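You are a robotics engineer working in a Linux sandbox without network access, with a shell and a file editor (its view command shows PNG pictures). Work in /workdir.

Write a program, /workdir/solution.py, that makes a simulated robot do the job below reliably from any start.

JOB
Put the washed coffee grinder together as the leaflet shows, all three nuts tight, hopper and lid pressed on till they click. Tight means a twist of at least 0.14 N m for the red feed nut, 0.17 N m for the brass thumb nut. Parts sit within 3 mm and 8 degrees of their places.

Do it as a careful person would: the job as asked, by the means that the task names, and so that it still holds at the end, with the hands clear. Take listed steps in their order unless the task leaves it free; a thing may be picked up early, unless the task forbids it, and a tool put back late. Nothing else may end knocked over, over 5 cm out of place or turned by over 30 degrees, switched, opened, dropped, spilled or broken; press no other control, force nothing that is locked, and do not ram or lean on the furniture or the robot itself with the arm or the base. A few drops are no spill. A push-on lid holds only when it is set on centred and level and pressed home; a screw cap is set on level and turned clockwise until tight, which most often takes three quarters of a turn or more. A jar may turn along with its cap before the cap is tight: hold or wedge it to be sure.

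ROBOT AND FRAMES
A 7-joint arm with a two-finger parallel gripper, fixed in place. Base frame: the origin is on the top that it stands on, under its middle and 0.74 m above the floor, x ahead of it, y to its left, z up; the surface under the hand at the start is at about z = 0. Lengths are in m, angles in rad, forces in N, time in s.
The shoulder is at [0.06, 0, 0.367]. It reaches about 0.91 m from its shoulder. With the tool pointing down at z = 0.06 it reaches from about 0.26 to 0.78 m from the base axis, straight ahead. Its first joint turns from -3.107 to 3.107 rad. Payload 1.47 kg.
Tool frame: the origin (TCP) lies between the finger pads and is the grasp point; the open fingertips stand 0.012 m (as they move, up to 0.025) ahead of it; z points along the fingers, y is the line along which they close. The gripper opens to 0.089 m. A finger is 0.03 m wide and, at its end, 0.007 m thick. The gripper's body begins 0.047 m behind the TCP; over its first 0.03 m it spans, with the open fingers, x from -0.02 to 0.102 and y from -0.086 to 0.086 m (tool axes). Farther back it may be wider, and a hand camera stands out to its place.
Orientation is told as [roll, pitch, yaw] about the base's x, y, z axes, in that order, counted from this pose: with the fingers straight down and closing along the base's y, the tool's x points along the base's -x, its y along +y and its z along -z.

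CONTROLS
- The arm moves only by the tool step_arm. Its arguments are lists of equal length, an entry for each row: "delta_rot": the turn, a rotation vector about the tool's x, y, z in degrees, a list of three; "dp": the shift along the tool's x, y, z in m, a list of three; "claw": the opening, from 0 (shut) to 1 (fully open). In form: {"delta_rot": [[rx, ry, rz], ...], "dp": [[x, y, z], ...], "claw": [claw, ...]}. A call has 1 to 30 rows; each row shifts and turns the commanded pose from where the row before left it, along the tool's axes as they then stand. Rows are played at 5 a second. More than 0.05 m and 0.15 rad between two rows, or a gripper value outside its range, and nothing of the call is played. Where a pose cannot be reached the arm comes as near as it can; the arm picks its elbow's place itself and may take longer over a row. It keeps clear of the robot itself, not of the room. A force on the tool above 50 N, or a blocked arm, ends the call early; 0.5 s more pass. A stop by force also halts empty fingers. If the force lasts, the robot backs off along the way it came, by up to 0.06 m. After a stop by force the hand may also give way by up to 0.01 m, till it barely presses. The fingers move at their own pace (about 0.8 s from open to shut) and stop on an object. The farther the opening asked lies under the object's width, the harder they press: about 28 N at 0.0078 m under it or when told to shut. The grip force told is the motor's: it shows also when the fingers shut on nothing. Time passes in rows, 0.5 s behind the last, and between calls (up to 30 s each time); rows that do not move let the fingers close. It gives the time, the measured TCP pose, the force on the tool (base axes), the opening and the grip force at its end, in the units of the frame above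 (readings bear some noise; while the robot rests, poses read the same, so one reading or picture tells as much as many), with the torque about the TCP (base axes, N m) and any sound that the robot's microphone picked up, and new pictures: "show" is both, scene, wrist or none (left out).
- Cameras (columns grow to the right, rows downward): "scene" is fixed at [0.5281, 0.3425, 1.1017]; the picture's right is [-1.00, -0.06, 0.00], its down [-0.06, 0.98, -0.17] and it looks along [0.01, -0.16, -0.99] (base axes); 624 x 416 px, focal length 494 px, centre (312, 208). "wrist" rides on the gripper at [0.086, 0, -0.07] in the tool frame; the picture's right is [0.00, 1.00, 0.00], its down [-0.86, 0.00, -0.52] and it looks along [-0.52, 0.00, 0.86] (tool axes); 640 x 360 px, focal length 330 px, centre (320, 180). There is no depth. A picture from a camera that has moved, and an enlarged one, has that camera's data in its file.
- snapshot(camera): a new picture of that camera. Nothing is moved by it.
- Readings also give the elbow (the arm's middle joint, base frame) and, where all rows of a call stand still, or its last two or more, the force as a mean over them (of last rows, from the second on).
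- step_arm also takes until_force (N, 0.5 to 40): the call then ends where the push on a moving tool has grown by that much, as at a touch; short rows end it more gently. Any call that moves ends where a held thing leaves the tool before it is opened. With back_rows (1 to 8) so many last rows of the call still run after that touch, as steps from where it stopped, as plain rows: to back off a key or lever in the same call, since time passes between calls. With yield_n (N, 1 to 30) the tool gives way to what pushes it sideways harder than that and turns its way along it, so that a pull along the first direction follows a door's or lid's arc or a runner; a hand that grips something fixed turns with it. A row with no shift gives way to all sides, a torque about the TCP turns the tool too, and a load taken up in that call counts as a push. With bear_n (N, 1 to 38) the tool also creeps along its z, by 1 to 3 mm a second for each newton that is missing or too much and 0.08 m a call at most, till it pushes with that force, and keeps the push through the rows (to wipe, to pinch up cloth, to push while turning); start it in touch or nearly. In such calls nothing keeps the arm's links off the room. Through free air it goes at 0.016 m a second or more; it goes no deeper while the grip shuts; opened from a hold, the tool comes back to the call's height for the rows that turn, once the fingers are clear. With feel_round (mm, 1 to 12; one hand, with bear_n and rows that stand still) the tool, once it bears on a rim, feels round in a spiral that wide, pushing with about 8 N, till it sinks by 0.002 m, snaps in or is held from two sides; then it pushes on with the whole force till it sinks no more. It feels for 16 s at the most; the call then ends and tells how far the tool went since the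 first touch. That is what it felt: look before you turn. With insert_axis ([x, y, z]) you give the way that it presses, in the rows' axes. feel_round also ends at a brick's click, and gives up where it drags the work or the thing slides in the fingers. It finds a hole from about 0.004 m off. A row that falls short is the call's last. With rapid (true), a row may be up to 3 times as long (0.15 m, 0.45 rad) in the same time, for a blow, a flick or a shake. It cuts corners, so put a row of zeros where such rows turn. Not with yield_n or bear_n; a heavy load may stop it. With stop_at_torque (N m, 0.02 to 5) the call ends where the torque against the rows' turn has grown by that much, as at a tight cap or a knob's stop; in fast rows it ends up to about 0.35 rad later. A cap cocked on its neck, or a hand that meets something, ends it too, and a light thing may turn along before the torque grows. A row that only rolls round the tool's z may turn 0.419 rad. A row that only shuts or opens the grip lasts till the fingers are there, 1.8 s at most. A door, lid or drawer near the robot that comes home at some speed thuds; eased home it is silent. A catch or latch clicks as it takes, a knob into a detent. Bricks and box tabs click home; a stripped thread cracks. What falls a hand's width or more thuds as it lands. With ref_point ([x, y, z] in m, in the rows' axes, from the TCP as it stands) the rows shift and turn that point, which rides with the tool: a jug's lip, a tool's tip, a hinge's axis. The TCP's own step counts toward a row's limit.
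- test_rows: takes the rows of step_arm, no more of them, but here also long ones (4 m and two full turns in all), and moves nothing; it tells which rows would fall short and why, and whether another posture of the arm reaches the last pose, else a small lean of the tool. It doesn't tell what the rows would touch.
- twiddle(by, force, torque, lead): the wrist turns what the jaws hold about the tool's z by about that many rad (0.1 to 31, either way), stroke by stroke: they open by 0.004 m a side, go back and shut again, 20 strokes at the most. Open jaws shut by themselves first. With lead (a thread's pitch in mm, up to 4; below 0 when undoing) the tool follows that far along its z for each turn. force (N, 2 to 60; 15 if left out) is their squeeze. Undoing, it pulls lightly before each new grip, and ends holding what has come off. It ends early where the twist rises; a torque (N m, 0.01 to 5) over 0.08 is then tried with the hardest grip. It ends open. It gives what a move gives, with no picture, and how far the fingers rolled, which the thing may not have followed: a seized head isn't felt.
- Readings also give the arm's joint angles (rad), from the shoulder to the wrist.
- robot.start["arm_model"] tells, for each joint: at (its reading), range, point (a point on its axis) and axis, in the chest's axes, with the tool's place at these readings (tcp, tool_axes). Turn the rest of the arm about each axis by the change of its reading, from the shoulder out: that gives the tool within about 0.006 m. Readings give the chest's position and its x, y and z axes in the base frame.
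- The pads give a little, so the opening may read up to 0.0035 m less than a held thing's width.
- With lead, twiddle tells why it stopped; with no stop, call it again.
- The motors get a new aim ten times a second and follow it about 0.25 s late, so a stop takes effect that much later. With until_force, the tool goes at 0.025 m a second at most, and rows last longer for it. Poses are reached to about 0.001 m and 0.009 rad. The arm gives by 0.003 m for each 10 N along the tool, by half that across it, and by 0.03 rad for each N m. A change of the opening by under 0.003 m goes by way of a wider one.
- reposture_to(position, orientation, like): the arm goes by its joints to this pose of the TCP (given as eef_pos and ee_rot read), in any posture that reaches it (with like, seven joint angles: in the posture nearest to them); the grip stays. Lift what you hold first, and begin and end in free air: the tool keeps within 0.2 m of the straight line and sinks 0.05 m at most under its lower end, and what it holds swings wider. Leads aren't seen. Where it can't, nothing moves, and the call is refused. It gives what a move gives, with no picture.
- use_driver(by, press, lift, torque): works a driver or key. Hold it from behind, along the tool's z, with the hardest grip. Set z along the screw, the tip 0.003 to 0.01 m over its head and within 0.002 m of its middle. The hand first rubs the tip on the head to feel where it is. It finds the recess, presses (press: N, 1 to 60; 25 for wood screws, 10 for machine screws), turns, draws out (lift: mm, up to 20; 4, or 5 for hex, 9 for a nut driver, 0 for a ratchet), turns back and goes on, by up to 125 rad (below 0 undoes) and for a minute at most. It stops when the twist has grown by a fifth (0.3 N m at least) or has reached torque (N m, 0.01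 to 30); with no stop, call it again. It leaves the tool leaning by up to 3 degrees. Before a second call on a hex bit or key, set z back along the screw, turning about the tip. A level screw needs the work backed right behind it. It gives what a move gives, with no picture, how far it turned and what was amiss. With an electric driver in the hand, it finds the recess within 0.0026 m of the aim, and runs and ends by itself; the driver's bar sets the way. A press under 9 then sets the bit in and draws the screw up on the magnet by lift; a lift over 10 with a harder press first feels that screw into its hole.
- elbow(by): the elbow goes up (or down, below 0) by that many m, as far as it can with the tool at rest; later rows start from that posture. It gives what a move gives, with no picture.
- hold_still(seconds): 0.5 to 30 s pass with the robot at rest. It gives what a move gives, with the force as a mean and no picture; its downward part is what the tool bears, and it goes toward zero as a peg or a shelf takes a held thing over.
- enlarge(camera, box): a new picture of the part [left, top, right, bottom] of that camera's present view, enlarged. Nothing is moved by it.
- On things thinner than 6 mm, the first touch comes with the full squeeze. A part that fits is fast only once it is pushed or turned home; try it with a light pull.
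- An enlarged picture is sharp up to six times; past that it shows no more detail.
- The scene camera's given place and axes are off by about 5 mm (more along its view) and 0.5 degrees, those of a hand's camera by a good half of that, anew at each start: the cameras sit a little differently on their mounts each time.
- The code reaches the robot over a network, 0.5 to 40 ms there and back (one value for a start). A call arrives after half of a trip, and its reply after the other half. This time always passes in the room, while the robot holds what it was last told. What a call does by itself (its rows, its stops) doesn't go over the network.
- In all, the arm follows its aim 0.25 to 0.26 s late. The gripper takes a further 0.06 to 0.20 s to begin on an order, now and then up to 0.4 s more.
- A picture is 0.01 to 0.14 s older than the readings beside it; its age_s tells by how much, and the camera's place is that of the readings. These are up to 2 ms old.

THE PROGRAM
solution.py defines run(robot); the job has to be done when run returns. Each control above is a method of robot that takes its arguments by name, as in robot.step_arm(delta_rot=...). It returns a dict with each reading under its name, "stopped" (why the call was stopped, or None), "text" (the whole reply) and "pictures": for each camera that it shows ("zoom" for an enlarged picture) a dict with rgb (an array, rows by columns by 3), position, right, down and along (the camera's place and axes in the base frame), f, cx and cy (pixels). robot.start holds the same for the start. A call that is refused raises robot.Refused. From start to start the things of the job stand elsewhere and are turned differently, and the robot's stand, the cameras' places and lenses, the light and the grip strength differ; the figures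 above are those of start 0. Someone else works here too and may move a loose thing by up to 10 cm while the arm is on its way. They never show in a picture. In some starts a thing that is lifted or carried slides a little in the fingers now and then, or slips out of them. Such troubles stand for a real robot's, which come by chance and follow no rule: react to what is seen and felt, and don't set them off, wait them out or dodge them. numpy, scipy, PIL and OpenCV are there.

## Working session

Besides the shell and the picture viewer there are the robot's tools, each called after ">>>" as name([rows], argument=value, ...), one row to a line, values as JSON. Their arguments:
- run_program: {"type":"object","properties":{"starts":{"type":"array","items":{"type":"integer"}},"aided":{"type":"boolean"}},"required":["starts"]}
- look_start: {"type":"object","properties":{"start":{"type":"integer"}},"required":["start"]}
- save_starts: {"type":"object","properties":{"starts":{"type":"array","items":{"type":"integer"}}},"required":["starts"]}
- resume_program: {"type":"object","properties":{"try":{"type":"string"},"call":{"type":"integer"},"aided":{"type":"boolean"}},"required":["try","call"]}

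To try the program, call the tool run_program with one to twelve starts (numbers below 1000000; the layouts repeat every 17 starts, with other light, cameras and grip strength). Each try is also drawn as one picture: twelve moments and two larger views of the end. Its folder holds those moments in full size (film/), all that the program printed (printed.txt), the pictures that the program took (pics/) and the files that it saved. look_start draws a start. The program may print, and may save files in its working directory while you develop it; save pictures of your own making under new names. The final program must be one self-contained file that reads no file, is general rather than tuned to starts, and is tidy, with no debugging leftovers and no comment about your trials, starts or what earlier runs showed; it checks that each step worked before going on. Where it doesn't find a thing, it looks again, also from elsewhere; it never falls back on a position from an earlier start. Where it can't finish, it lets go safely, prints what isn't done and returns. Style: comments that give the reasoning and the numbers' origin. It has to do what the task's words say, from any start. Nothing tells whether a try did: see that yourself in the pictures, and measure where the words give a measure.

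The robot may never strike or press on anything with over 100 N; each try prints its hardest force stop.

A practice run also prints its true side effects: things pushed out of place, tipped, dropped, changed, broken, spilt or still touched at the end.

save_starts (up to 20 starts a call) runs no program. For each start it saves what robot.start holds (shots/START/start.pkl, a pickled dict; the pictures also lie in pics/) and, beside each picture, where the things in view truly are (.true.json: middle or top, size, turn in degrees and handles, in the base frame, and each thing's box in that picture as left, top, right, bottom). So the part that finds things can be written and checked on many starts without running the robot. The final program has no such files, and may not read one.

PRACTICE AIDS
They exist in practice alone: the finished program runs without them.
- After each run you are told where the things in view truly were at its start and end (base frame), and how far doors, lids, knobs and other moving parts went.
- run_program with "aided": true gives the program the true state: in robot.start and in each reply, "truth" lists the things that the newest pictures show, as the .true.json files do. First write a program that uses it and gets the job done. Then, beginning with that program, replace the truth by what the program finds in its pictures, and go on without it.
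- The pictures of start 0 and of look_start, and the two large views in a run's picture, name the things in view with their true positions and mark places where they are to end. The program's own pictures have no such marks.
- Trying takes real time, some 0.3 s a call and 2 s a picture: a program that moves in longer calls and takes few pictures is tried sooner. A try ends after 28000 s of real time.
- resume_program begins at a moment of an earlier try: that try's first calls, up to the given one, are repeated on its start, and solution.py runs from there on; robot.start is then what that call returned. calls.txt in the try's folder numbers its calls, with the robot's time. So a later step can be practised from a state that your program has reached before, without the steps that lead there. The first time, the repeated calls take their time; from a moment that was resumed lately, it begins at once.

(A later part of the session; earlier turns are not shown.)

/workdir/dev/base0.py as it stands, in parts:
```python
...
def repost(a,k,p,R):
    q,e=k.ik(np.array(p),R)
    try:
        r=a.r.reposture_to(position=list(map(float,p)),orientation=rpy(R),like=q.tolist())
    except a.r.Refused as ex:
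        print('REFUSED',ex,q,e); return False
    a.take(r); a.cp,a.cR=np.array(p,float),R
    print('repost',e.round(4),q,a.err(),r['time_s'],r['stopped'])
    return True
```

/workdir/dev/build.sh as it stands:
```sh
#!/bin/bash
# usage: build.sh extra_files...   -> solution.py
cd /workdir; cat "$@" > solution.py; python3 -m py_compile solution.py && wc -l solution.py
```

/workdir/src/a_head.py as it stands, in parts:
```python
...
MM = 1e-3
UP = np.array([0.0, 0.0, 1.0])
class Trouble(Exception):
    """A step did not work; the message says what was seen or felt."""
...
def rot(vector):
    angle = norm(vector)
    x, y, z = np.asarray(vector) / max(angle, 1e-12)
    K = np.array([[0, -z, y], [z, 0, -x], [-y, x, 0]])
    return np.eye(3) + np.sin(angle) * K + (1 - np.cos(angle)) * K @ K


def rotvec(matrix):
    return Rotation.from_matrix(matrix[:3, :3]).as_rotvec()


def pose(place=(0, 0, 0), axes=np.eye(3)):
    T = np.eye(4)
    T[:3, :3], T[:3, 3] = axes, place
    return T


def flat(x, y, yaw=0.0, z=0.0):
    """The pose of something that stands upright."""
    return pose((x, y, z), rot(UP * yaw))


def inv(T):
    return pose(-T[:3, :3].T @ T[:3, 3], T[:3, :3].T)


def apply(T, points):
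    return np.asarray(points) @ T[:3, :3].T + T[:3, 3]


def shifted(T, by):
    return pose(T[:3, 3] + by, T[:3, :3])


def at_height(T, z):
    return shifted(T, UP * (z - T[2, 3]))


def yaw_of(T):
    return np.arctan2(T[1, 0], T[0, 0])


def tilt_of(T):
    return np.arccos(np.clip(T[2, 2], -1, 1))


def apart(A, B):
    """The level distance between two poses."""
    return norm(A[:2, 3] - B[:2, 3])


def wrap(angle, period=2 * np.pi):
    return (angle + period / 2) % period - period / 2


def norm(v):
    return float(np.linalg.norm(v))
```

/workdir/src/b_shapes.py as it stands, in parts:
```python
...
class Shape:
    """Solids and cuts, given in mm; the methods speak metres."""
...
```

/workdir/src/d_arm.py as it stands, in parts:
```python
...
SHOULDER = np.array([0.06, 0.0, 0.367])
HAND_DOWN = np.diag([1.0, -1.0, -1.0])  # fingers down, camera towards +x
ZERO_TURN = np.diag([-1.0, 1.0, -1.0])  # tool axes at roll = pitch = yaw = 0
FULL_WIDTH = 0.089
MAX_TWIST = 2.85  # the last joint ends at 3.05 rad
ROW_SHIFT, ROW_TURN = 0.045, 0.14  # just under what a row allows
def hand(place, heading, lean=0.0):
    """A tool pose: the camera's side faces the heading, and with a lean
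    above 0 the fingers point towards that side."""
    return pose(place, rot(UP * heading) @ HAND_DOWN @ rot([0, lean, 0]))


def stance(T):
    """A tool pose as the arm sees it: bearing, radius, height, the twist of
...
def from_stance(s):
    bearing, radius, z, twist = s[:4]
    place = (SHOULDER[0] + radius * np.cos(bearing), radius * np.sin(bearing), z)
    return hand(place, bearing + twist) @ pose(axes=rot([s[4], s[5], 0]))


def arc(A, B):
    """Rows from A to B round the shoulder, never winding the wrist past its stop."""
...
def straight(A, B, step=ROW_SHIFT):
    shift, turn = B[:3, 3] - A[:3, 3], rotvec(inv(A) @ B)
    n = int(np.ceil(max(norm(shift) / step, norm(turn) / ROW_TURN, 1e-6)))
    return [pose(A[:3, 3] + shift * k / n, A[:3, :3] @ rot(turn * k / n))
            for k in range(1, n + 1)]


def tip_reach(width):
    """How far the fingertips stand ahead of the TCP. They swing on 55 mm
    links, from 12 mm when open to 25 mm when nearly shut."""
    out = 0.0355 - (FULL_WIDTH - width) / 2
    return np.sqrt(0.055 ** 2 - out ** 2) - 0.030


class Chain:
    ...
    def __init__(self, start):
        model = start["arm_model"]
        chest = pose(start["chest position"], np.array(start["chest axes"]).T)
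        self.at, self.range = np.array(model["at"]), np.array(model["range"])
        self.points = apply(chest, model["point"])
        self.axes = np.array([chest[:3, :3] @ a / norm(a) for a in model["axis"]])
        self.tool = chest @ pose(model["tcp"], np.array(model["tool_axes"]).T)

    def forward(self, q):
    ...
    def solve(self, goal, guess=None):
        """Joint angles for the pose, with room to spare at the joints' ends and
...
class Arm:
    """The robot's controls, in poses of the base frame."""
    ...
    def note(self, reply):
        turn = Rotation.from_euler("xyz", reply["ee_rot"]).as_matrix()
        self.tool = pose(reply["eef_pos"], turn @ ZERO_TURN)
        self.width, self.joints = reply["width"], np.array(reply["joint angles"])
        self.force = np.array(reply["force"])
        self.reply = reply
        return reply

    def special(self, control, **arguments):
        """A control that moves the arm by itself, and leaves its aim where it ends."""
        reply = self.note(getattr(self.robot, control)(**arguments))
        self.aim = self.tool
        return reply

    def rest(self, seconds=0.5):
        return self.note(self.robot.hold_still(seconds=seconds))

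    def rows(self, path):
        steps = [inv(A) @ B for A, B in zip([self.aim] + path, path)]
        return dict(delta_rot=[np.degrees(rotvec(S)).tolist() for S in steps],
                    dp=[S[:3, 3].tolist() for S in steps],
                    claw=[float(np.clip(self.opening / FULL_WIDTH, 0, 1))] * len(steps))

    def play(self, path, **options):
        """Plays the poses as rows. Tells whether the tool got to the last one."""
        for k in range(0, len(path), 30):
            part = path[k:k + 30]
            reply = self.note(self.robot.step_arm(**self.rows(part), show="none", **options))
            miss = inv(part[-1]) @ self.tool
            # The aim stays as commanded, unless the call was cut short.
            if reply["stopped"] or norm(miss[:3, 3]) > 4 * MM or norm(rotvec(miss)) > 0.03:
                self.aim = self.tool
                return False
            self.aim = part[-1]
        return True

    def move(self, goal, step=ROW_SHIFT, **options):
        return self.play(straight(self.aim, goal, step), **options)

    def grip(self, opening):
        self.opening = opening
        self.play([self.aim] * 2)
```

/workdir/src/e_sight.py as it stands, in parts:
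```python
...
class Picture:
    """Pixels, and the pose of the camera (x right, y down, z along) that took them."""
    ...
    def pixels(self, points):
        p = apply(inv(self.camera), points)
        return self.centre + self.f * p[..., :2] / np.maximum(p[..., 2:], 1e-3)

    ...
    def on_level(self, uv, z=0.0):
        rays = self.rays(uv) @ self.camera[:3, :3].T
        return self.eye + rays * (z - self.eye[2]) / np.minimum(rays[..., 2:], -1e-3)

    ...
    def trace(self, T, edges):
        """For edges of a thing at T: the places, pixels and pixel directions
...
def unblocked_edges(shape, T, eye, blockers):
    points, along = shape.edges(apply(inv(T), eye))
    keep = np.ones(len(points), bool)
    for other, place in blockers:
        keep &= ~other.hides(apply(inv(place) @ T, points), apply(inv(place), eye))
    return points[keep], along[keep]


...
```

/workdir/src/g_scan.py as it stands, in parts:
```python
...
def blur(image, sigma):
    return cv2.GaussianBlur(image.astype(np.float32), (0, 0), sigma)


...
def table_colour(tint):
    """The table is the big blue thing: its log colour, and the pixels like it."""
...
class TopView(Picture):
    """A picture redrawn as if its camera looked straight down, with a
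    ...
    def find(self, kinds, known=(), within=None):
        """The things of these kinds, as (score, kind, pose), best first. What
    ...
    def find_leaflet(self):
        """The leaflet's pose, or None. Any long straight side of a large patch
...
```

```bash
cd /workdir; sed -i '/self.dbg = best/d' src/g_scan.py; python3 - <<'E'
s=open('src/d_arm.py').read()
a=s.index("    def play(self")
s=s[:a]+'''    def play(self, path, **options):
        """Plays the poses as rows. Tells whether the tool got to the last one."""
        for k in range(0, len(path), 30):
            part = path[k:k + 30]
            reply = self.note(self.robot.step_arm(**self.rows(part), show="none", **options))
            miss = inv(part[-1]) @ self.tool
            # The aim stays as commanded, unless the call was cut short.
            if reply["stopped"] or norm(miss[:3, 3]) > 6 * MM or norm(rotvec(miss)) > 0.04:
                self.aim = self.tool
                return False
            self.aim = part[-1]
        return True

    def move(self, goal, step=ROW_SHIFT, **options):
        return self.play(straight(self.aim, goal, step), **options)

    def lower(self, z, force=5.0, step=2 * MM):
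        """Straight down to that height or to a touch; tells whether it touched."""
        goal = at_height(self.aim, z)
        touched = not self.move(goal, step, until_force=force)
        if touched and apart(goal, self.tool) < 3 * MM:
            self.aim = at_height(goal, self.tool[2, 3])  # a touch leaves the aim on its line
        return touched

    def settle(self, goal):
        """The joints stick by up to 1 mm, so aim past the goal by what is missing."""
        for _ in range(4):
            shift, turn = (goal - self.tool)[:3, 3], rotvec(goal @ inv(self.tool))
            if norm(shift[:2]) < 0.35 * MM and abs(shift[2]) < MM and norm(turn) < 0.006:
                break
            self.move(pose(self.aim[:3, 3] + 0.7 * shift, rot(0.7 * turn) @ self.aim[:3, :3]))

    def grip(self, opening):
        self.opening = float(np.clip(opening, 0, FULL_WIDTH))
        self.play([self.aim] * 4)


'''
s=s.replace("claw=[float(np.clip(self.opening / FULL_WIDTH, 0, 1))] * len(steps))","claw=[self.opening / FULL_WIDTH] * len(steps))")
open('src/d_arm.py','w').write(s)
E
cat > src/f_room.py <<'E'
# ------------------------------------------------------------------- room

class Block:
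    """Room that something takes up: a box at T from lo to hi, or the cylinder
    within it. A slope cuts it down to a wedge that rises along its y."""

    def __init__(self, T, lo, hi, cylinder=False, slope=None):
        lo, hi = np.array(lo), np.array(hi)
        self.frame = T @ pose((lo + hi) / 2)
        self.half, self.slope = (hi - lo) / 2, slope
        self.corner = self.half[:2].min() if cylinder else 0.0

    def distance(self, points):
        p = apply(inv(self.frame), points)
        q = np.abs(p) - self.half
        x, y = q[..., 0] + self.corner, q[..., 1] + self.corner
        side = np.hypot(np.maximum(x, 0), np.maximum(y, 0)) - self.corner
        distance = np.hypot(np.maximum(side, 0), np.maximum(q[..., 2], 0))
        if self.slope:
            rise = (p[..., 2] - self.slope * p[..., 1]) / np.hypot(1, self.slope)
            return np.maximum(distance, rise)
        return distance


def blocks_of(shape, T):
    if shape is LEAFLET:
        # 10 mm are added for a place that is known from afar only.
        return [Block(T, shape.lo - 0.01 * np.array([1, 2, 0]), shape.hi + 0.01 * np.array([1, 0, 1]),
                      slope=265 / 193)]
    solids = [s for s in shape.solids if not s.cut]
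    blocks = [Block(T, lump.min(0), lump.max(0), isinstance(solid, Lathe))
              for solid, lump in zip(solids, shape.lumps)]
    if shape is BASE:
        blocks.append(Block(T, (-0.08, -0.045, 0), (0.08, 0.055, 0.07)))
    return blocks


# The robot's own stand, as the scene camera shows it: the plate, the round
# foot under it and the arm's column on it.
STAND = [Block(np.eye(4), (-0.13, -0.127, 0.065), (0.144, 0.222, 0.102)),
         Block(np.eye(4), (-0.12, -0.12, 0), (0.12, 0.12, 0.07), cylinder=True),
         Block(np.eye(4), (0.005, -0.055, 0.1), (0.115, 0.055, 0.42), cylinder=True)]

# One finger as it hides things from the hand camera, 1 mm larger all round:
# its pad's face at y = 0, its tip at z = 0.
FINGER = Shape(box(-17, 17, -1, 8.5, -70, 1), box(-10, 10, 0, 14, -70, -6),
               box(-17, 17, 0, 36, -90, -32))


def fingers(tool, width):
    return [(FINGER, tool @ flat(0, 0, turn) @ pose((0, width / 2, tip_reach(width))))
            for turn in (0, HALF)]


def hand_balls(width):
    """The hand as balls (x, y, z, radius) in the tool frame."""
    # A finger, by (x, y out from its pad, z from its tip, radius) in mm.
    finger = [(x, y, z, 0) for x in range(-15, 16, 5) for y in (0, 7) for z in (0, -6, -13, -22)]
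    finger += [(x, 7, z, 6) for x in (-9, 0, 9) for z in (-14, -24, -34)]
    finger += [(x, y, z, 11) for x in (-7, 7) for y, z in ((11, -44), (19, -53), (26, -62),
                                                           (31, -73), (31, -85))]
    finger = np.array(finger) * MM + [0, width / 2, tip_reach(width), 0]
    body = [(0, y, -67, 20) for y in (-30, -10, 10, 30)]
    body += [(0, y, z, r) for y in (-16, 16) for z, r in ((-90, 30), (-115, 38))]
    body += [(0, 0, -150, 46), (0, 0, -190, 46), (0, 0, -235, 55)]
    camera = [(x, y, z, 14) for x, z in ((78, -68), (98, -80), (90, -92), (106, -96))
              for y in (-12, 12)] + [(60, 0, -110, 20)]
    return np.vstack([finger, finger * [1, -1, 1, 1], np.array(body + camera) * MM])


def clearance(poses, balls, blocks):
    """The least gap between the balls, carried through the poses, and the blocks."""
    poses = np.array(poses)
    points = balls[:, :3] @ poses[:, :3, :3].transpose(0, 2, 1) + poses[:, None, :3, 3]
    gap = 0.05  # more than this is of no interest
    for block in blocks:
        near = block.distance(poses[:, :3, 3]) < 0.2 + 0.15 * (block.half[2] > 0.1)
        if near.any():
            gap = min(gap, (block.distance(points[near]) - balls[:, 3]).min())
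    return gap


def over_table(T, balls):
    return (apply(T, balls[:, :3])[:, 2] - balls[:, 3]).min()


E
cat > src/h_eyes.py <<'E'
# ---------------------------------------------------------------- cameras

class Eyes:
    """Takes pictures. The hand camera's place is taken from the tool's pose and
    a mount that gets corrected, since the one told is some mm off."""

    def __init__(self, robot, arm):
        self.robot, self.arm = robot, arm
        self.wide = Picture.of(robot.start["pictures"]["wrist"])
        self.told = self.mount = inv(arm.tool) @ self.wide.camera
        self.scene_error = np.zeros(3)

    def hand_view(self, points=None):
        """A picture from the hand, enlarged to the points if any are given."""
        self.arm.rest()
        if points is None:
            shot = self.robot.snapshot(camera="wrist")["pictures"]["wrist"]
        else:
            self.wide.camera, size = self.arm.tool @ self.mount, self.wide.size
            uv = self.wide.pixels(points)
            half = size * np.clip(((np.ptp(uv, axis=0) + 30) / size).max(), 0.25, 0.98) / 2
            middle = np.clip((uv.min(0) + uv.max(0)) / 2, half, size - half)
            frame = np.r_[middle - half, middle + half].tolist()
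            shot = self.robot.enlarge(camera="wrist", box=frame)["pictures"]["zoom"]
        picture = Picture.of(shot)
        # The camera's axes are told more finely than the tool's angles.
        picture.tool = pose(self.arm.tool[:3, 3], (picture.camera @ inv(self.told))[:3, :3])
        picture.camera = picture.tool @ self.mount
        picture.fingers = fingers(picture.tool, self.arm.width)
        return picture

    def scene_view(self):
        """The scene picture, pieced together from enlarged ninths of it."""
        whole = Picture.of(self.robot.snapshot(camera="scene")["pictures"]["scene"])
        width, height = whole.size
        rgb = cv2.resize(whole.rgb, (3 * width, 3 * height), interpolation=cv2.INTER_CUBIC)
        _, table = table_colour(np.log(blur(rgb, 2) + 10))
        for i, j in itertools.product(range(3), repeat=2):
            window = np.s_[j * height:(j + 1) * height, i * width:(i + 1) * width]
            if table[window].mean() > 0.04:
                frame = (np.array([i, j, i + 1, j + 1]) / 3 * [width, height, width, height])
                shot = self.robot.enlarge(camera="scene", box=frame.tolist())["pictures"]["zoom"]
                tile = cv2.resize(shot["rgb"], (width, height))
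                # Each ninth has an exposure of its own.
                gain = np.median(((rgb[window] + 1.0) / (tile + 1.0))[table[window]], axis=0)
                rgb[window] = np.clip(tile * gain, 0, 255)
        return Picture(rgb, shifted(whole.camera, -self.scene_error), 3 * whole.f,
                       3 * whole.centre + 1)


E
cat > src/i_job.py <<'E'
# -------------------------------------------------------------------- job

HIGH = 0.37  # a TCP height that clears the leaflet with any part in hand
SPARE = 12 * MM  # how much wider than a part the fingers open


class Thing:
    def __init__(self, kind, T, score=1.0):
        self.kind, self.pose, self.score = kind, T, score


class Workplace:
    """Knows what stands where, and moves the hand among it."""

    def __init__(self, robot):
        self.robot, self.arm = robot, Arm(robot)
        self.eyes = Eyes(robot, self.arm)
        self.leaflet = self.base = None
        self.loose, self.fitted = [], []  # the poses of fitted parts are on the base
        self.held = None  # its pose is in the tool frame
        self.ground = np.zeros((0, 3))  # points well inside the table

    # ---- moving

    def grinder(self):
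        if self.base is None:
            return []
        return [(BASE, self.base)] + [(t.kind.shape, self.base @ t.pose) for t in self.fitted]

    def standing(self, but=None):
        things = [(t.kind.shape, t.pose) for t in self.loose if t is not but]
        return things + self.grinder() + [(LEAFLET, self.leaflet)] * (self.leaflet is not None)

    def blocks(self, but=None):
        return STAND + [b for shape, T in self.standing(but) for b in blocks_of(shape, T)]

    def reaches(self, path):
        """Whether the arm can follow the poses, with its forearm off the leaflet."""
        q = None
        for T in path:
            q = self.arm.chain.solve(T, q)
            if q is None or abs(stance(T)[3]) > MAX_TWIST + 0.1:
                return False
            if self.leaflet is not None:
                joints = self.arm.chain.forward(q)[1]
                forearm = np.linspace(joints[3], joints[5], 6)
                if blocks_of(LEAFLET, self.leaflet)[0].distance(forearm).min() < 0.08:
                    return False
        return True

    def route(self, goal):
        """Up, round and down, no higher than it takes to pass 20 mm clear."""
        start, blocks = self.arm.aim, self.blocks()
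        balls = hand_balls(max(self.arm.width, self.arm.opening * (self.held is None)))
        if self.held:
            points = apply(self.held.pose, self.held.kind.shape.points[::3])
            balls = np.vstack([balls, np.c_[points, np.zeros(len(points))]])
        # Closer than that only where the way begins or ends as close.
        least = min(clearance([start, goal], balls, STAND) - 2 * MM, 0.01)
        lowest = HIGH if self.leaflet is None else min(start[2, 3], goal[2, 3])
        for z in np.r_[np.arange(lowest, HIGH, 0.025), HIGH]:
            up, over = (at_height(T, max(z, T[2, 3])) for T in (start, goal))
            across = arc(up, over)
            if (clearance([up] + across, balls, blocks[len(STAND):]) > 0.02
                    and clearance(across, balls, STAND) > least):
                # Rows that stand still keep the lagging arm from cutting corners.
                path = straight(start, up) + [up] + across + [over] + straight(over, goal)
                if self.reaches(path):
                    return path
        return None

    def go(self, goal):
        if norm((goal - self.arm.aim)[:3, 3]) < 0.012 and norm(rotvec(inv(goal) @ self.arm.aim)) < 0.1:
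            path = straight(self.arm.aim, goal)
        else:
            path = self.route(goal)
        if path is None:
            raise Trouble("no clear way for the hand")
        if not self.arm.play(path):
            raise Trouble("the hand did not get there: %s" % self.arm.reply["stopped"])

    def unfold(self):
        """Brings the arm into its elbow-up posture, high over the table."""
        self.arm.move(at_height(self.arm.aim, max(HIGH, self.arm.aim[2, 3])))
        goal = from_stance([stance(self.arm.aim)[0], 0.31, HIGH, 0, 0, 0])
        angles = Rotation.from_matrix(goal[:3, :3] @ ZERO_TURN).as_euler("xyz")
        self.arm.special("reposture_to", position=goal[:3, 3].tolist(),
                         orientation=angles.tolist(), like=self.arm.chain.solve(goal).tolist())

    def view_pose(self, target, distance, twist=0.0, lean=0.0):
        """A tool pose from which the hand camera looks at the target, or None."""
        T = hand(target, stance(pose(target, HAND_DOWN))[0] + twist, lean)
        camera = T @ self.eyes.mount
        T = shifted(T, target - camera[:3, 3] - distance * camera[:3, 2])
        if self.reaches([T]) and clearance([T], hand_balls(FULL_WIDTH), self.blocks()) > 0.022:
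            return T
        return None

    # ---- looking

    def missing(self):
        have = [t.kind for t in self.loose + self.fitted + [self.held] if t]
        return [k for k in STEPS if have.count(k) < len(k.seats)]

    def take_in(self, picture, within=None):
        """Notes what the picture shows of the things on the table."""
        view = TopView(picture)
        if self.leaflet is None:
            self.leaflet = view.find_leaflet()
        done = [t.kind for t in self.fitted + [self.held] if t]
        kinds = [k for k in STEPS if done.count(k) < len(k.seats)]
        known = self.grinder() + [(LEAFLET, self.leaflet)] * (self.leaflet is not None)
        seen = []
        for score, kind, T in view.find(kinds + [GRINDER] * (self.base is None), known, within):
            if kind is GRINDER:
                self.base = T if self.base is None else self.base
                continue
            alike = [t for t in self.loose if t.kind is kind]
            others = sorted((t for t in alike if t not in seen), key=lambda t: apart(t.pose, T))
            if others and apart(others[0].pose, T) < 0.02:
                thing = others[0]
            elif len(alike) + done.count(kind) < len(kind.seats):
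                thing = Thing(kind, T)
                self.loose.append(thing)
            elif others and score > 0.7 and apart(others[0].pose, T) < 0.13:
                thing = others[0]  # someone has moved it
            else:
                continue
            thing.pose, thing.score = T, score
            seen.append(thing)
        return view, seen

    def survey(self):
        view, _ = self.take_in(self.eyes.scene_view())
        inner = cv2.erode(view.table.astype(np.uint8), np.ones((141, 141), np.uint8), borderValue=0)
        self.ground = view.on_level(np.argwhere(inner[::20, ::20])[:, ::-1] * 20.0)
        self.search(lambda: self.base is not None and self.leaflet is not None)

    def search(self, done, around=None):
        """Looks from above at one part of the table after another, till done()."""
        left = [p for p in self.ground if 0.25 < norm(p[:2] - SHOULDER[:2]) < 0.75]
        around = self.arm.tool[:3, 3] if around is None else around
        while left and not done():
            point = min(left, key=lambda p: norm((p - around)[:2]))
            left = [p for p in left if norm(p - point) > 0.2]
            goal = self.view_pose(point, 0.47, lean=0.3)
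            if goal is not None:
                self.go(goal)
                self.take_in(self.eyes.hand_view())
                if not done():
                    self.take_in(self.eyes.scene_view())
        return done()

    def calibrate(self):
        """Looks at the base from several sides. Only the camera's true mount
        makes these views agree, so they fix both that and the base."""
        rough = self.base
        for distance in (0.36, 0.45):
            goal = self.view_pose(rough[:3, 3] + 0.05 * UP, distance, lean=0.3)
            if goal is not None:
                self.go(goal)
                picture = self.eyes.hand_view()
                found = TopView(picture).find([GRINDER], within=(rough, 0.2))
                if found:
                    break
        else:
            raise Trouble("the base is not where the scene camera showed it")
        self.base, pictures = found[0][2], [picture]
        for twist, lean in ((0, 0.35), (1.3, 0), (2.6, 0.3), (-1.3, 0.3), (-2.6, 0), (0, -0.1)):
            goals = (self.view_pose(apply(self.base, (0, 0, 0.09)), d, twist, lean)
                     for d in (0.2, 0.24, 0.28))
            goal = next((T for T in goals if T is not None), None)
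            if goal is not None:
                self.go(goal)
                pictures.append(self.eyes.hand_view(apply(self.base, np.vstack(BASE.lumps[1:]))))
                share = self.fit_mount(pictures, 4 * MM)
        share = self.fit_mount(pictures[1:], 1.5 * MM)
        if share < 0.45 or len(pictures) < 4:
            raise Trouble("the views of the base do not agree")
        # All else that the scene camera showed is off by as much as the base was.
        error = (rough - self.base)[:3, 3] * [1, 1, 0]
        self.eyes.scene_error += error
        self.ground -= error
        self.leaflet = shifted(self.leaflet, -error)
        for thing in self.loose:
            thing.pose = shifted(thing.pose, -error)

    def fit_mount(self, pictures, reach):
        # The mount is told to about 3 mm across the view, 7 along it and 6 mrad.
        self.base, share, change = fit(
            BASE, self.base, pictures, [3 * MM, 3 * MM, 0.3 * MM, 0, 0, 0.03], reach=reach,
            camera_give=[3 * MM, 3 * MM, 7 * MM, 0.006, 0.006, 0.006])
        self.eyes.mount = self.eyes.mount @ change
        for picture in pictures:
            picture.camera = picture.tool @ self.eyes.mount
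        return share


E
cat > src/j_build.py <<'E'
class Assembly(Workplace):
    """Takes the parts one by one and fits them."""

    # ---- taking

    def grasp_pose(self, thing, heading, lean):
        """The tool pose at which the fingers close on the standing part."""
        kind = thing.kind
        # The fingers' lowest edge ends at the part's grip height; leaning,
        # that is a corner, which then goes 8 mm past the part's axis.
        corner = np.array([-15 * MM * np.sign(lean), 0, tip_reach(kind.width)])
        T = hand((0, 0, 0), heading, lean)
        past = -8 * MM * np.sign(lean) * np.array([np.cos(heading), np.sin(heading), 0])
        return shifted(T, apply(thing.pose, (0, 0, kind.tips)) + past - T[:3, :3] @ corner)

    def hover_over(self, thing, grasp):
        return shifted(grasp, UP * (thing.kind.shape.height - thing.kind.tips + 0.035))

    def best_grasp(self, thing, seat):
        """The upright grasp with the most room from which the part can go on its
        seat; failing that, the least leaning one. Returns (heading, lean, direct)."""
        kind, blocks = thing.kind, self.blocks(but=thing)
        balls = hand_balls(kind.width + SPARE)
        every = np.arange(0, WHOLE, WHOLE / 24)
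        exact = every if kind.ways is None else np.array(kind.ways)
        wide = np.add.outer(exact, [0, -0.3, 0.3, -0.55, 0.55]).ravel() if kind.shape is CARRIER else exact
        for lean, ways, direct in [(0, exact, True)] + [
                (a, wide, False) for a in (0, 0.12, -0.12, 0.22, -0.22, 0.32, -0.32, 0.42, -0.42,
                                           0.52, 0.62, -0.52)]:
            options = []
            for way in ways:
                grasp = self.grasp_pose(thing, yaw_of(thing.pose) + way, lean)
                down = straight(self.hover_over(thing, grasp), grasp, 0.01)
                gap, twist = clearance(down, balls, blocks), abs(stance(grasp)[3])
                if gap > 3 * MM and twist < MAX_TWIST and over_table(grasp, balls[balls[:, 3] > 0]) > 4 * MM:
                    options.append((twist * MM - min(gap, 0.015), way, grasp))
            for _, way, grasp in sorted(options, key=lambda option: option[0]):
                in_hand = inv(grasp) @ thing.pose
                if (self.reaches([grasp, self.hover_over(thing, grasp)])
                        and (not direct or self.best_placing(kind, seat, in_hand) is not None)):
                    return way, lean, direct
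        raise Trouble("the hand cannot get at the %s" % kind.name)

    def measure(self, thing):
        """The standing part's pose from a close picture; tells whether it is there."""
        shape, T = thing.kind.shape, thing.pose
        picture = self.eyes.hand_view(apply(T, shape.points))
        give = [2 * MM, 2 * MM, 0, 0, 0, 0.15 * (thing.kind.period > 0)]
        T = fit(shape, T, [picture], give, reach=2.5 * MM)[0]
        # A square hole or a lug is too small to be sure of from afar.
        turns = np.arange(0, thing.kind.period, 0.2) if shape in (SWEEPER, CONE, RING_BURR) else [0]
        T, share, _ = max((fit(shape, T @ flat(0, 0, turn), [picture], give, reach=MM)
                           for turn in turns), key=lambda result: result[1])
        thing.pose = T
        return share > 0.5

    def pick(self, thing, seat):
        """Takes the part up. Tells whether this grip will do for fitting it."""
        kind, arm = thing.kind, self.arm
        for _ in range(4):
            way, lean, direct = self.best_grasp(thing, seat)
            heading, before = yaw_of(thing.pose) + way, thing.pose
            arm.opening = kind.width + SPARE
            self.go(self.hover_over(thing, self.grasp_pose(thing, heading, lean)))
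            _, seen = self.take_in(self.eyes.hand_view(), within=(before, 0.16))
            if apart(thing.pose, before) > 0.01:
                continue
            if not self.measure(thing):
                self.loose.remove(thing)
                raise Trouble("the %s is no longer where it was" % kind.name)
            if kind.ways is not None:
                if abs(wrap(yaw_of(thing.pose) - yaw_of(before), kind.period)) > 0.15:
                    continue
                heading += wrap(yaw_of(thing.pose) - yaw_of(before), kind.period)
            grasp = self.grasp_pose(thing, heading, lean)
            down = straight(self.hover_over(thing, grasp), grasp, 0.01)
            if clearance(down, hand_balls(arm.opening), self.blocks(but=thing)) > 2 * MM:
                break
        else:
            raise Trouble("the %s keeps turning up elsewhere" % kind.name)
        arm.move(self.hover_over(thing, grasp))
        if arm.lower(grasp[2, 3] + 3 * MM, force=6, step=5 * MM):
            raise Trouble("the fingers met something on the way down to the %s" % kind.name)
        arm.move(grasp)
        arm.settle(grasp)
        arm.grip(kind.width - 0.012)
        self.loose.remove(thing)
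        self.held = Thing(kind, inv(arm.tool) @ thing.pose)
        self.held.pose[1, 3] = 0  # the fingers centre it
        self.feel_grip()
        arm.move(self.hover_over(thing, grasp), step=0.015)
        self.feel_grip()
        return direct

    def feel_grip(self):
        # The pads give by up to 3.5 mm.
        if not -5 * MM < self.arm.width - self.held.kind.width < 3 * MM:
            raise Trouble("the fingers do not hold the %s" % self.held.kind.name)

    def look_in_hand(self):
        """Measures how the part lies in the fingers."""
        self.feel_grip()
        held = self.held
        picture = self.eyes.hand_view(apply(self.arm.tool @ held.pose, held.kind.shape.points))
        give = [1.5 * MM, 0.3 * MM, 0.4 * MM, 0.005, 0.01, 0.05 * (held.kind.period > 0)]
        frame = picture.tool @ pose((0, 0, 0.018))
        T, share, _ = fit(held.kind.shape, picture.tool @ held.pose, [picture], give, frame,
                          picture.fingers)
        held.pose = inv(picture.tool) @ T
        if share < 0.45:
            raise Trouble("the %s does not lie in the fingers as it did" % held.kind.name)

    def release(self):
        self.arm.grip(self.held.kind.width + 8 * MM)
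        thing, self.held = self.held, None
        return thing

    def set_aside(self):
        """Stands the held part on a free spot that is easy to get at."""
        held, arm, blocks = self.held, self.arm, self.blocks()
        kind = held.kind
        room = np.min([b.distance(self.ground + UP * min(0.066, b.frame[2, 3])) for b in blocks], 0)
        radius = np.hypot(*(self.ground - SHOULDER)[:, :2].T)
        cost = (0.15 * np.linalg.norm(self.ground - arm.tool[:3, 3], axis=1)
                - np.minimum(room - kind.shape.radius, 0.07) + np.maximum(np.abs(radius - 0.46) - 0.16, 0))
        balls = hand_balls(kind.width + SPARE)
        for spot, twist in itertools.product(self.ground[np.argsort(cost)[:30]], (0, 0.8, -0.8)):
            T = pose(spot, upright(arm.tool @ held.pose)[:3, :3]) @ inv(held.pose)
            goal = pose(spot) @ flat(0, 0, twist - stance(T)[3]) @ pose(-spot) @ T
            over = shifted(goal, 0.03 * UP)
            if (clearance([goal, over], balls, blocks) > 8 * MM and self.reaches([goal])
                    and self.route(over)):
                break
        else:
            raise Trouble("no free spot for the %s" % kind.name)
        self.go(over)
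        self.feel_grip()
        arm.lower(goal[2, 3] - 4 * MM, force=4)
        held.pose = at_height(upright(arm.tool @ held.pose), self.base[2, 3])
        self.loose.append(self.release())
        arm.move(shifted(arm.aim, UP * (kind.shape.height - kind.tips + 0.035)))
        return held

    # ---- fitting

    def best_placing(self, kind, seat, in_hand):
        """Of the turns that the part may have on its seat, the one that leaves
        the hand the most room, as a pose on the base; None if none does."""
        balls, blocks, options = hand_balls(kind.width + 8 * MM), self.blocks(), []
        for turn in np.arange(0, WHOLE - 1e-6, kind.period or WHOLE / 24):
            place = seat @ flat(0, 0, turn)
            goal = self.base @ place @ inv(in_hand)
            path = [goal, shifted(goal, UP * (kind.entry + 0.025))]
            gap, twist = clearance(path, balls, blocks), abs(stance(goal)[3])
            if gap > 0.5 * MM and twist < MAX_TWIST:
                options.append((twist * MM - min(gap, 0.008), place, path))
        options.sort(key=lambda option: option[0])
        return next((place for _, place, path in options if self.reaches(path)), None)

    def bring(self, seat):
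        """Brings the held part just over its stud, shaft or socket. Returns its place."""
        kind, arm = self.held.kind, self.arm
        place = self.best_placing(kind, seat, self.held.pose)
        if place is None:
            raise Trouble("the %s cannot go on from this grip" % kind.name)
        self.go(shifted(self.base @ place @ inv(self.held.pose), UP * (kind.entry + 0.025)))
        self.look_in_hand()
        over = shifted(self.base @ place @ inv(self.held.pose), UP * (kind.entry + 2 * MM))
        arm.move(over, step=0.01)
        arm.settle(over)
        return place


def upright(T):
    """The pose with its tilt taken out."""
    axis = np.cross(T[:3, 2], UP)
    return pose(T[:3, 3], rot(axis * tilt_of(T) / max(norm(axis), 1e-12)) @ T[:3, :3])


E
cat > dev/dbg.py <<'E'
# ---- dev only
import pickle,time,os
np.set_printoptions(precision=2,suppress=True,linewidth=200)
_fit=fit; _N=[0]; LOG=[]
def P6(T): return '%s r%s'%(T[:3,3]*1e3,np.degrees(rotvec(T)))
def overlay(pic,shape,T,bl,name):
    im=cv2.resize(pic.rgb,None,fx=1.5,fy=1.5,interpolation=cv2.INTER_CUBIC); im=(255*(im/255.)**0.75).astype('u1')
    _,uv,_=pic.trace(T,unblocked_edges(shape,T,pic.eye,bl))
    for u in (uv+.5)*1.5-.5: cv2.circle(im,(int(u[0]*16),int(u[1]*16)),12,(0,255,0),-1,cv2.LINE_AA,4)
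    cv2.imwrite(name,im[...,::-1],[1,88])
def fit(shape,T,pictures,give,frame=None,blockers=(),**k):
    r=_fit(shape,T,pictures,give,frame,blockers,**k)
    import sys
    who=sys._getframe(1).f_code.co_name
    if who not in('try_kind','find_leaflet','<genexpr>'):
        _N[0]+=1; d=inv(frame if frame is not None else pose(T[:3,3])); D=d@r[0]@inv(T)@inv(d)
        print('   fit%d %s share %.2f delta %s'%(_N[0],who,r[1],P6(D)))
        overlay(pictures[-1],shape,r[0],blockers,'fit%03d.jpg'%_N[0])
    return r
def st(a,tag=''):
    print('  ',tag,'t%.0f'%a.reply['time_s'],'p',a.tool[:3,3]*1e3,'err',(a.tool-a.aim)[:3,3]*1e3,'w %.1f'%(a.width*1e3),'F',a.force,'q3 %.2f'%a.joints[2],(a.reply['stopped'] or '')[:60],[l for l in a.reply['text'].split('\n') if 'sound' in l or 'heard' in l])
E
cat > dev/x_first.py <<'E'
def run(robot):
    j=Assembly(robot); a=j.arm
    j.unfold(); j.survey(); print('base',P6(j.base),'missing',[k.name for k in j.missing()]); j.calibrate(); print('base',P6(j.base),'mount',P6(inv(j.eyes.told)@j.eyes.mount),j.eyes.scene_error*1e3)
    pickle.dump((j.base,j.eyes.mount,j.leaflet,[(STEPS.index(t.kind),t.pose) for t in j.loose],j.ground),open('state.pkl','wb'))
    for kind in STEPS[:4]:
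        for seat in kind.seats:
            print(kind.name); t=[t for t in j.loose if t.kind is kind][0]
            while not j.pick(t,seat): st(a,'relay'); t=j.set_aside()
            st(a,'picked'); print('   in hand',P6(j.held.pose))
            place=j.bring(seat); st(a,'over'); z=(j.base@place@inv(j.held.pose))[2,3]
            a.lower(z-0.006); st(a,'low'); a.rest(); st(a,'rest'); print('   part',P6(inv(j.base)@a.tool@j.held.pose))
            if kind.shape is RED_NUT:
                for k in range(3):
                    r=a.special('twiddle',by=6.28,force=15,torque=0.2,lead=1.25); print(r['text'].split('joint angles')[0].replace('\n','; '), r['text'].split('chest axes')[1][50:])
                a.opening=a.width
            th=j.release(); th.pose=place; j.fitted.append(th); a.move(shifted(a.aim,UP*(kind.entry+0.03)),step=0.02); st(a,'up')
            j.eyes.hand_view(apply(j.base@place,kind.shape.points))
    j.go(from_stance([stance(a.aim)[0],0.3,HIGH,0,0,0])); robot.snapshot(camera='scene')
E
dev/build.sh src/*.py dev/dbg.py dev/x_first.py
```

```text
1404 solution.py
```

>>> run_program(starts=[0], aided=true)

```text
start 0: the program crashed; ended at 48 s after 32 calls; force stops 0; side effects: none; picture: runs/009_start0/film.png
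truly, at the start (base frame, m): grinder base middle [0.371, 0.076, 0.068], turned 91.0 degrees; grounds sweeper middle [0.544, 0.2, 0.01], turned 5.0 degrees; cone burr middle [0.615, 0.178, 0.009], turned -43.0 degrees; spacer sleeve middle [0.458, 0.223, 0.01], turned -65.0 degrees; spacer sleeve middle [0.366, 0.218, 0.01], turned -15.0 degrees; burr carrier middle [0.507, 0.041, 0.017], turned 107.0 degrees; ring burr middle [0.842, 0.0, 0.011], turned 112.0 degrees; throat plate middle [0.681, 0.007, 0.011], turned 109.0 degrees; orange scale ring middle [0.444, -0.115, 0.007], turned -146.0 degrees; grounds chute middle [0.409, -0.041, 0.016], turned 111.0 degrees; red feed nut middle [0.691, 0.17, 0.01], turned 111.0 degrees; brass thumb nut middle [0.219, 0.128, 0.008], turned -148.0 degrees; brass thumb nut middle [0.204, -0.045, 0.008], turned 1.0 degrees; bean hopper middle [0.203, 0.299, 0.034], turned -81.0 degrees; grinder lid middle [0.294, 0.217, 0.013], turned -6.0 degrees; leaflet middle [0.733, -0.214, 0.133], turned -176.0 degrees
truly, at the end (base frame, m): grinder base middle [0.371, 0.076, 0.068], turned 91.0 degrees; grounds sweeper middle [0.544, 0.2, 0.01], turned 5.0 degrees; cone burr middle [0.615, 0.178, 0.009], turned -43.0 degrees; spacer sleeve middle [0.458, 0.223, 0.01], turned -65.0 degrees; spacer sleeve middle [0.366, 0.218, 0.01], turned -15.0 degrees; burr carrier middle [0.507, 0.041, 0.017], turned 107.0 degrees; ring burr middle [0.842, 0.0, 0.011], turned 112.0 degrees; throat plate middle [0.681, 0.007, 0.011], turned 109.0 degrees; orange scale ring middle [0.444, -0.115, 0.007], turned -146.0 degrees; grounds chute middle [0.409, -0.041, 0.016], turned 111.0 degrees; red feed nut middle [0.691, 0.17, 0.01], turned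 111.0 degrees; brass thumb nut middle [0.219, 0.128, 0.008], turned -148.0 degrees; brass thumb nut middle [0.204, -0.045, 0.008], turned 1.0 degrees; bean hopper middle [0.203, 0.299, 0.034], turned -81.0 degrees; grinder lid middle [0.294, 0.217, 0.013], turned -6.0 degrees
base [374.82  79.97  -0.  ] r[ 0.   -0.   90.48] missing []
   fit1 fit_mount share 0.82 delta [-2.11 -0.81 -0.01] r[ 0.    0.   -0.14]
   fit2 fit_mount share 0.84 delta [ 2.21 -0.23 -0.  ] r[-0.   -0.   -0.03]
   fit3 fit_mount share 0.87 delta [ 0.04  0.07 -0.04] r[-0.    0.   -0.11]
   fit4 fit_mount share 0.88 delta [ 0.05 -0.01 -0.08] r[-0. -0.  0.]
   fit5 fit_mount share 0.88 delta [ 0.02 -0.    0.06] r[ 0.   -0.   -0.04]
   fit6 fit_mount share 0.87 delta [ 0.01 -0.02 -0.03] r[ 0.   -0.    0.06]
   fit7 fit_mount share 0.81 delta [-0.01  0.01  0.01] r[ 0.   -0.    0.03]
base [369.71  75.5   -0.09] r[-0.   -0.   90.47] mount [ 0.78 -2.92  2.91] r[-0.45  0.02  0.21] [5.11 4.48 0.  ]
grounds chute
Traceback (most recent call last):
  File "solution.py", line 1394, in run
    while not j.pick(t,seat): st(a,'relay'); t=j.set_aside()
              ~~~~~~^^^^^^^^
  File "solution.py", line 1247, in pick
    way, lean, direct = self.best_grasp(thing, seat)
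                        ~~~~~~~~~~~~~~~^^^^^^^^^^^^^
  File "solution.py", line 1228, in best_grasp
    raise Trouble("the hand cannot get at the %s" % kind.name)
<run_path>.Trouble: the hand cannot get at the grounds chute
```

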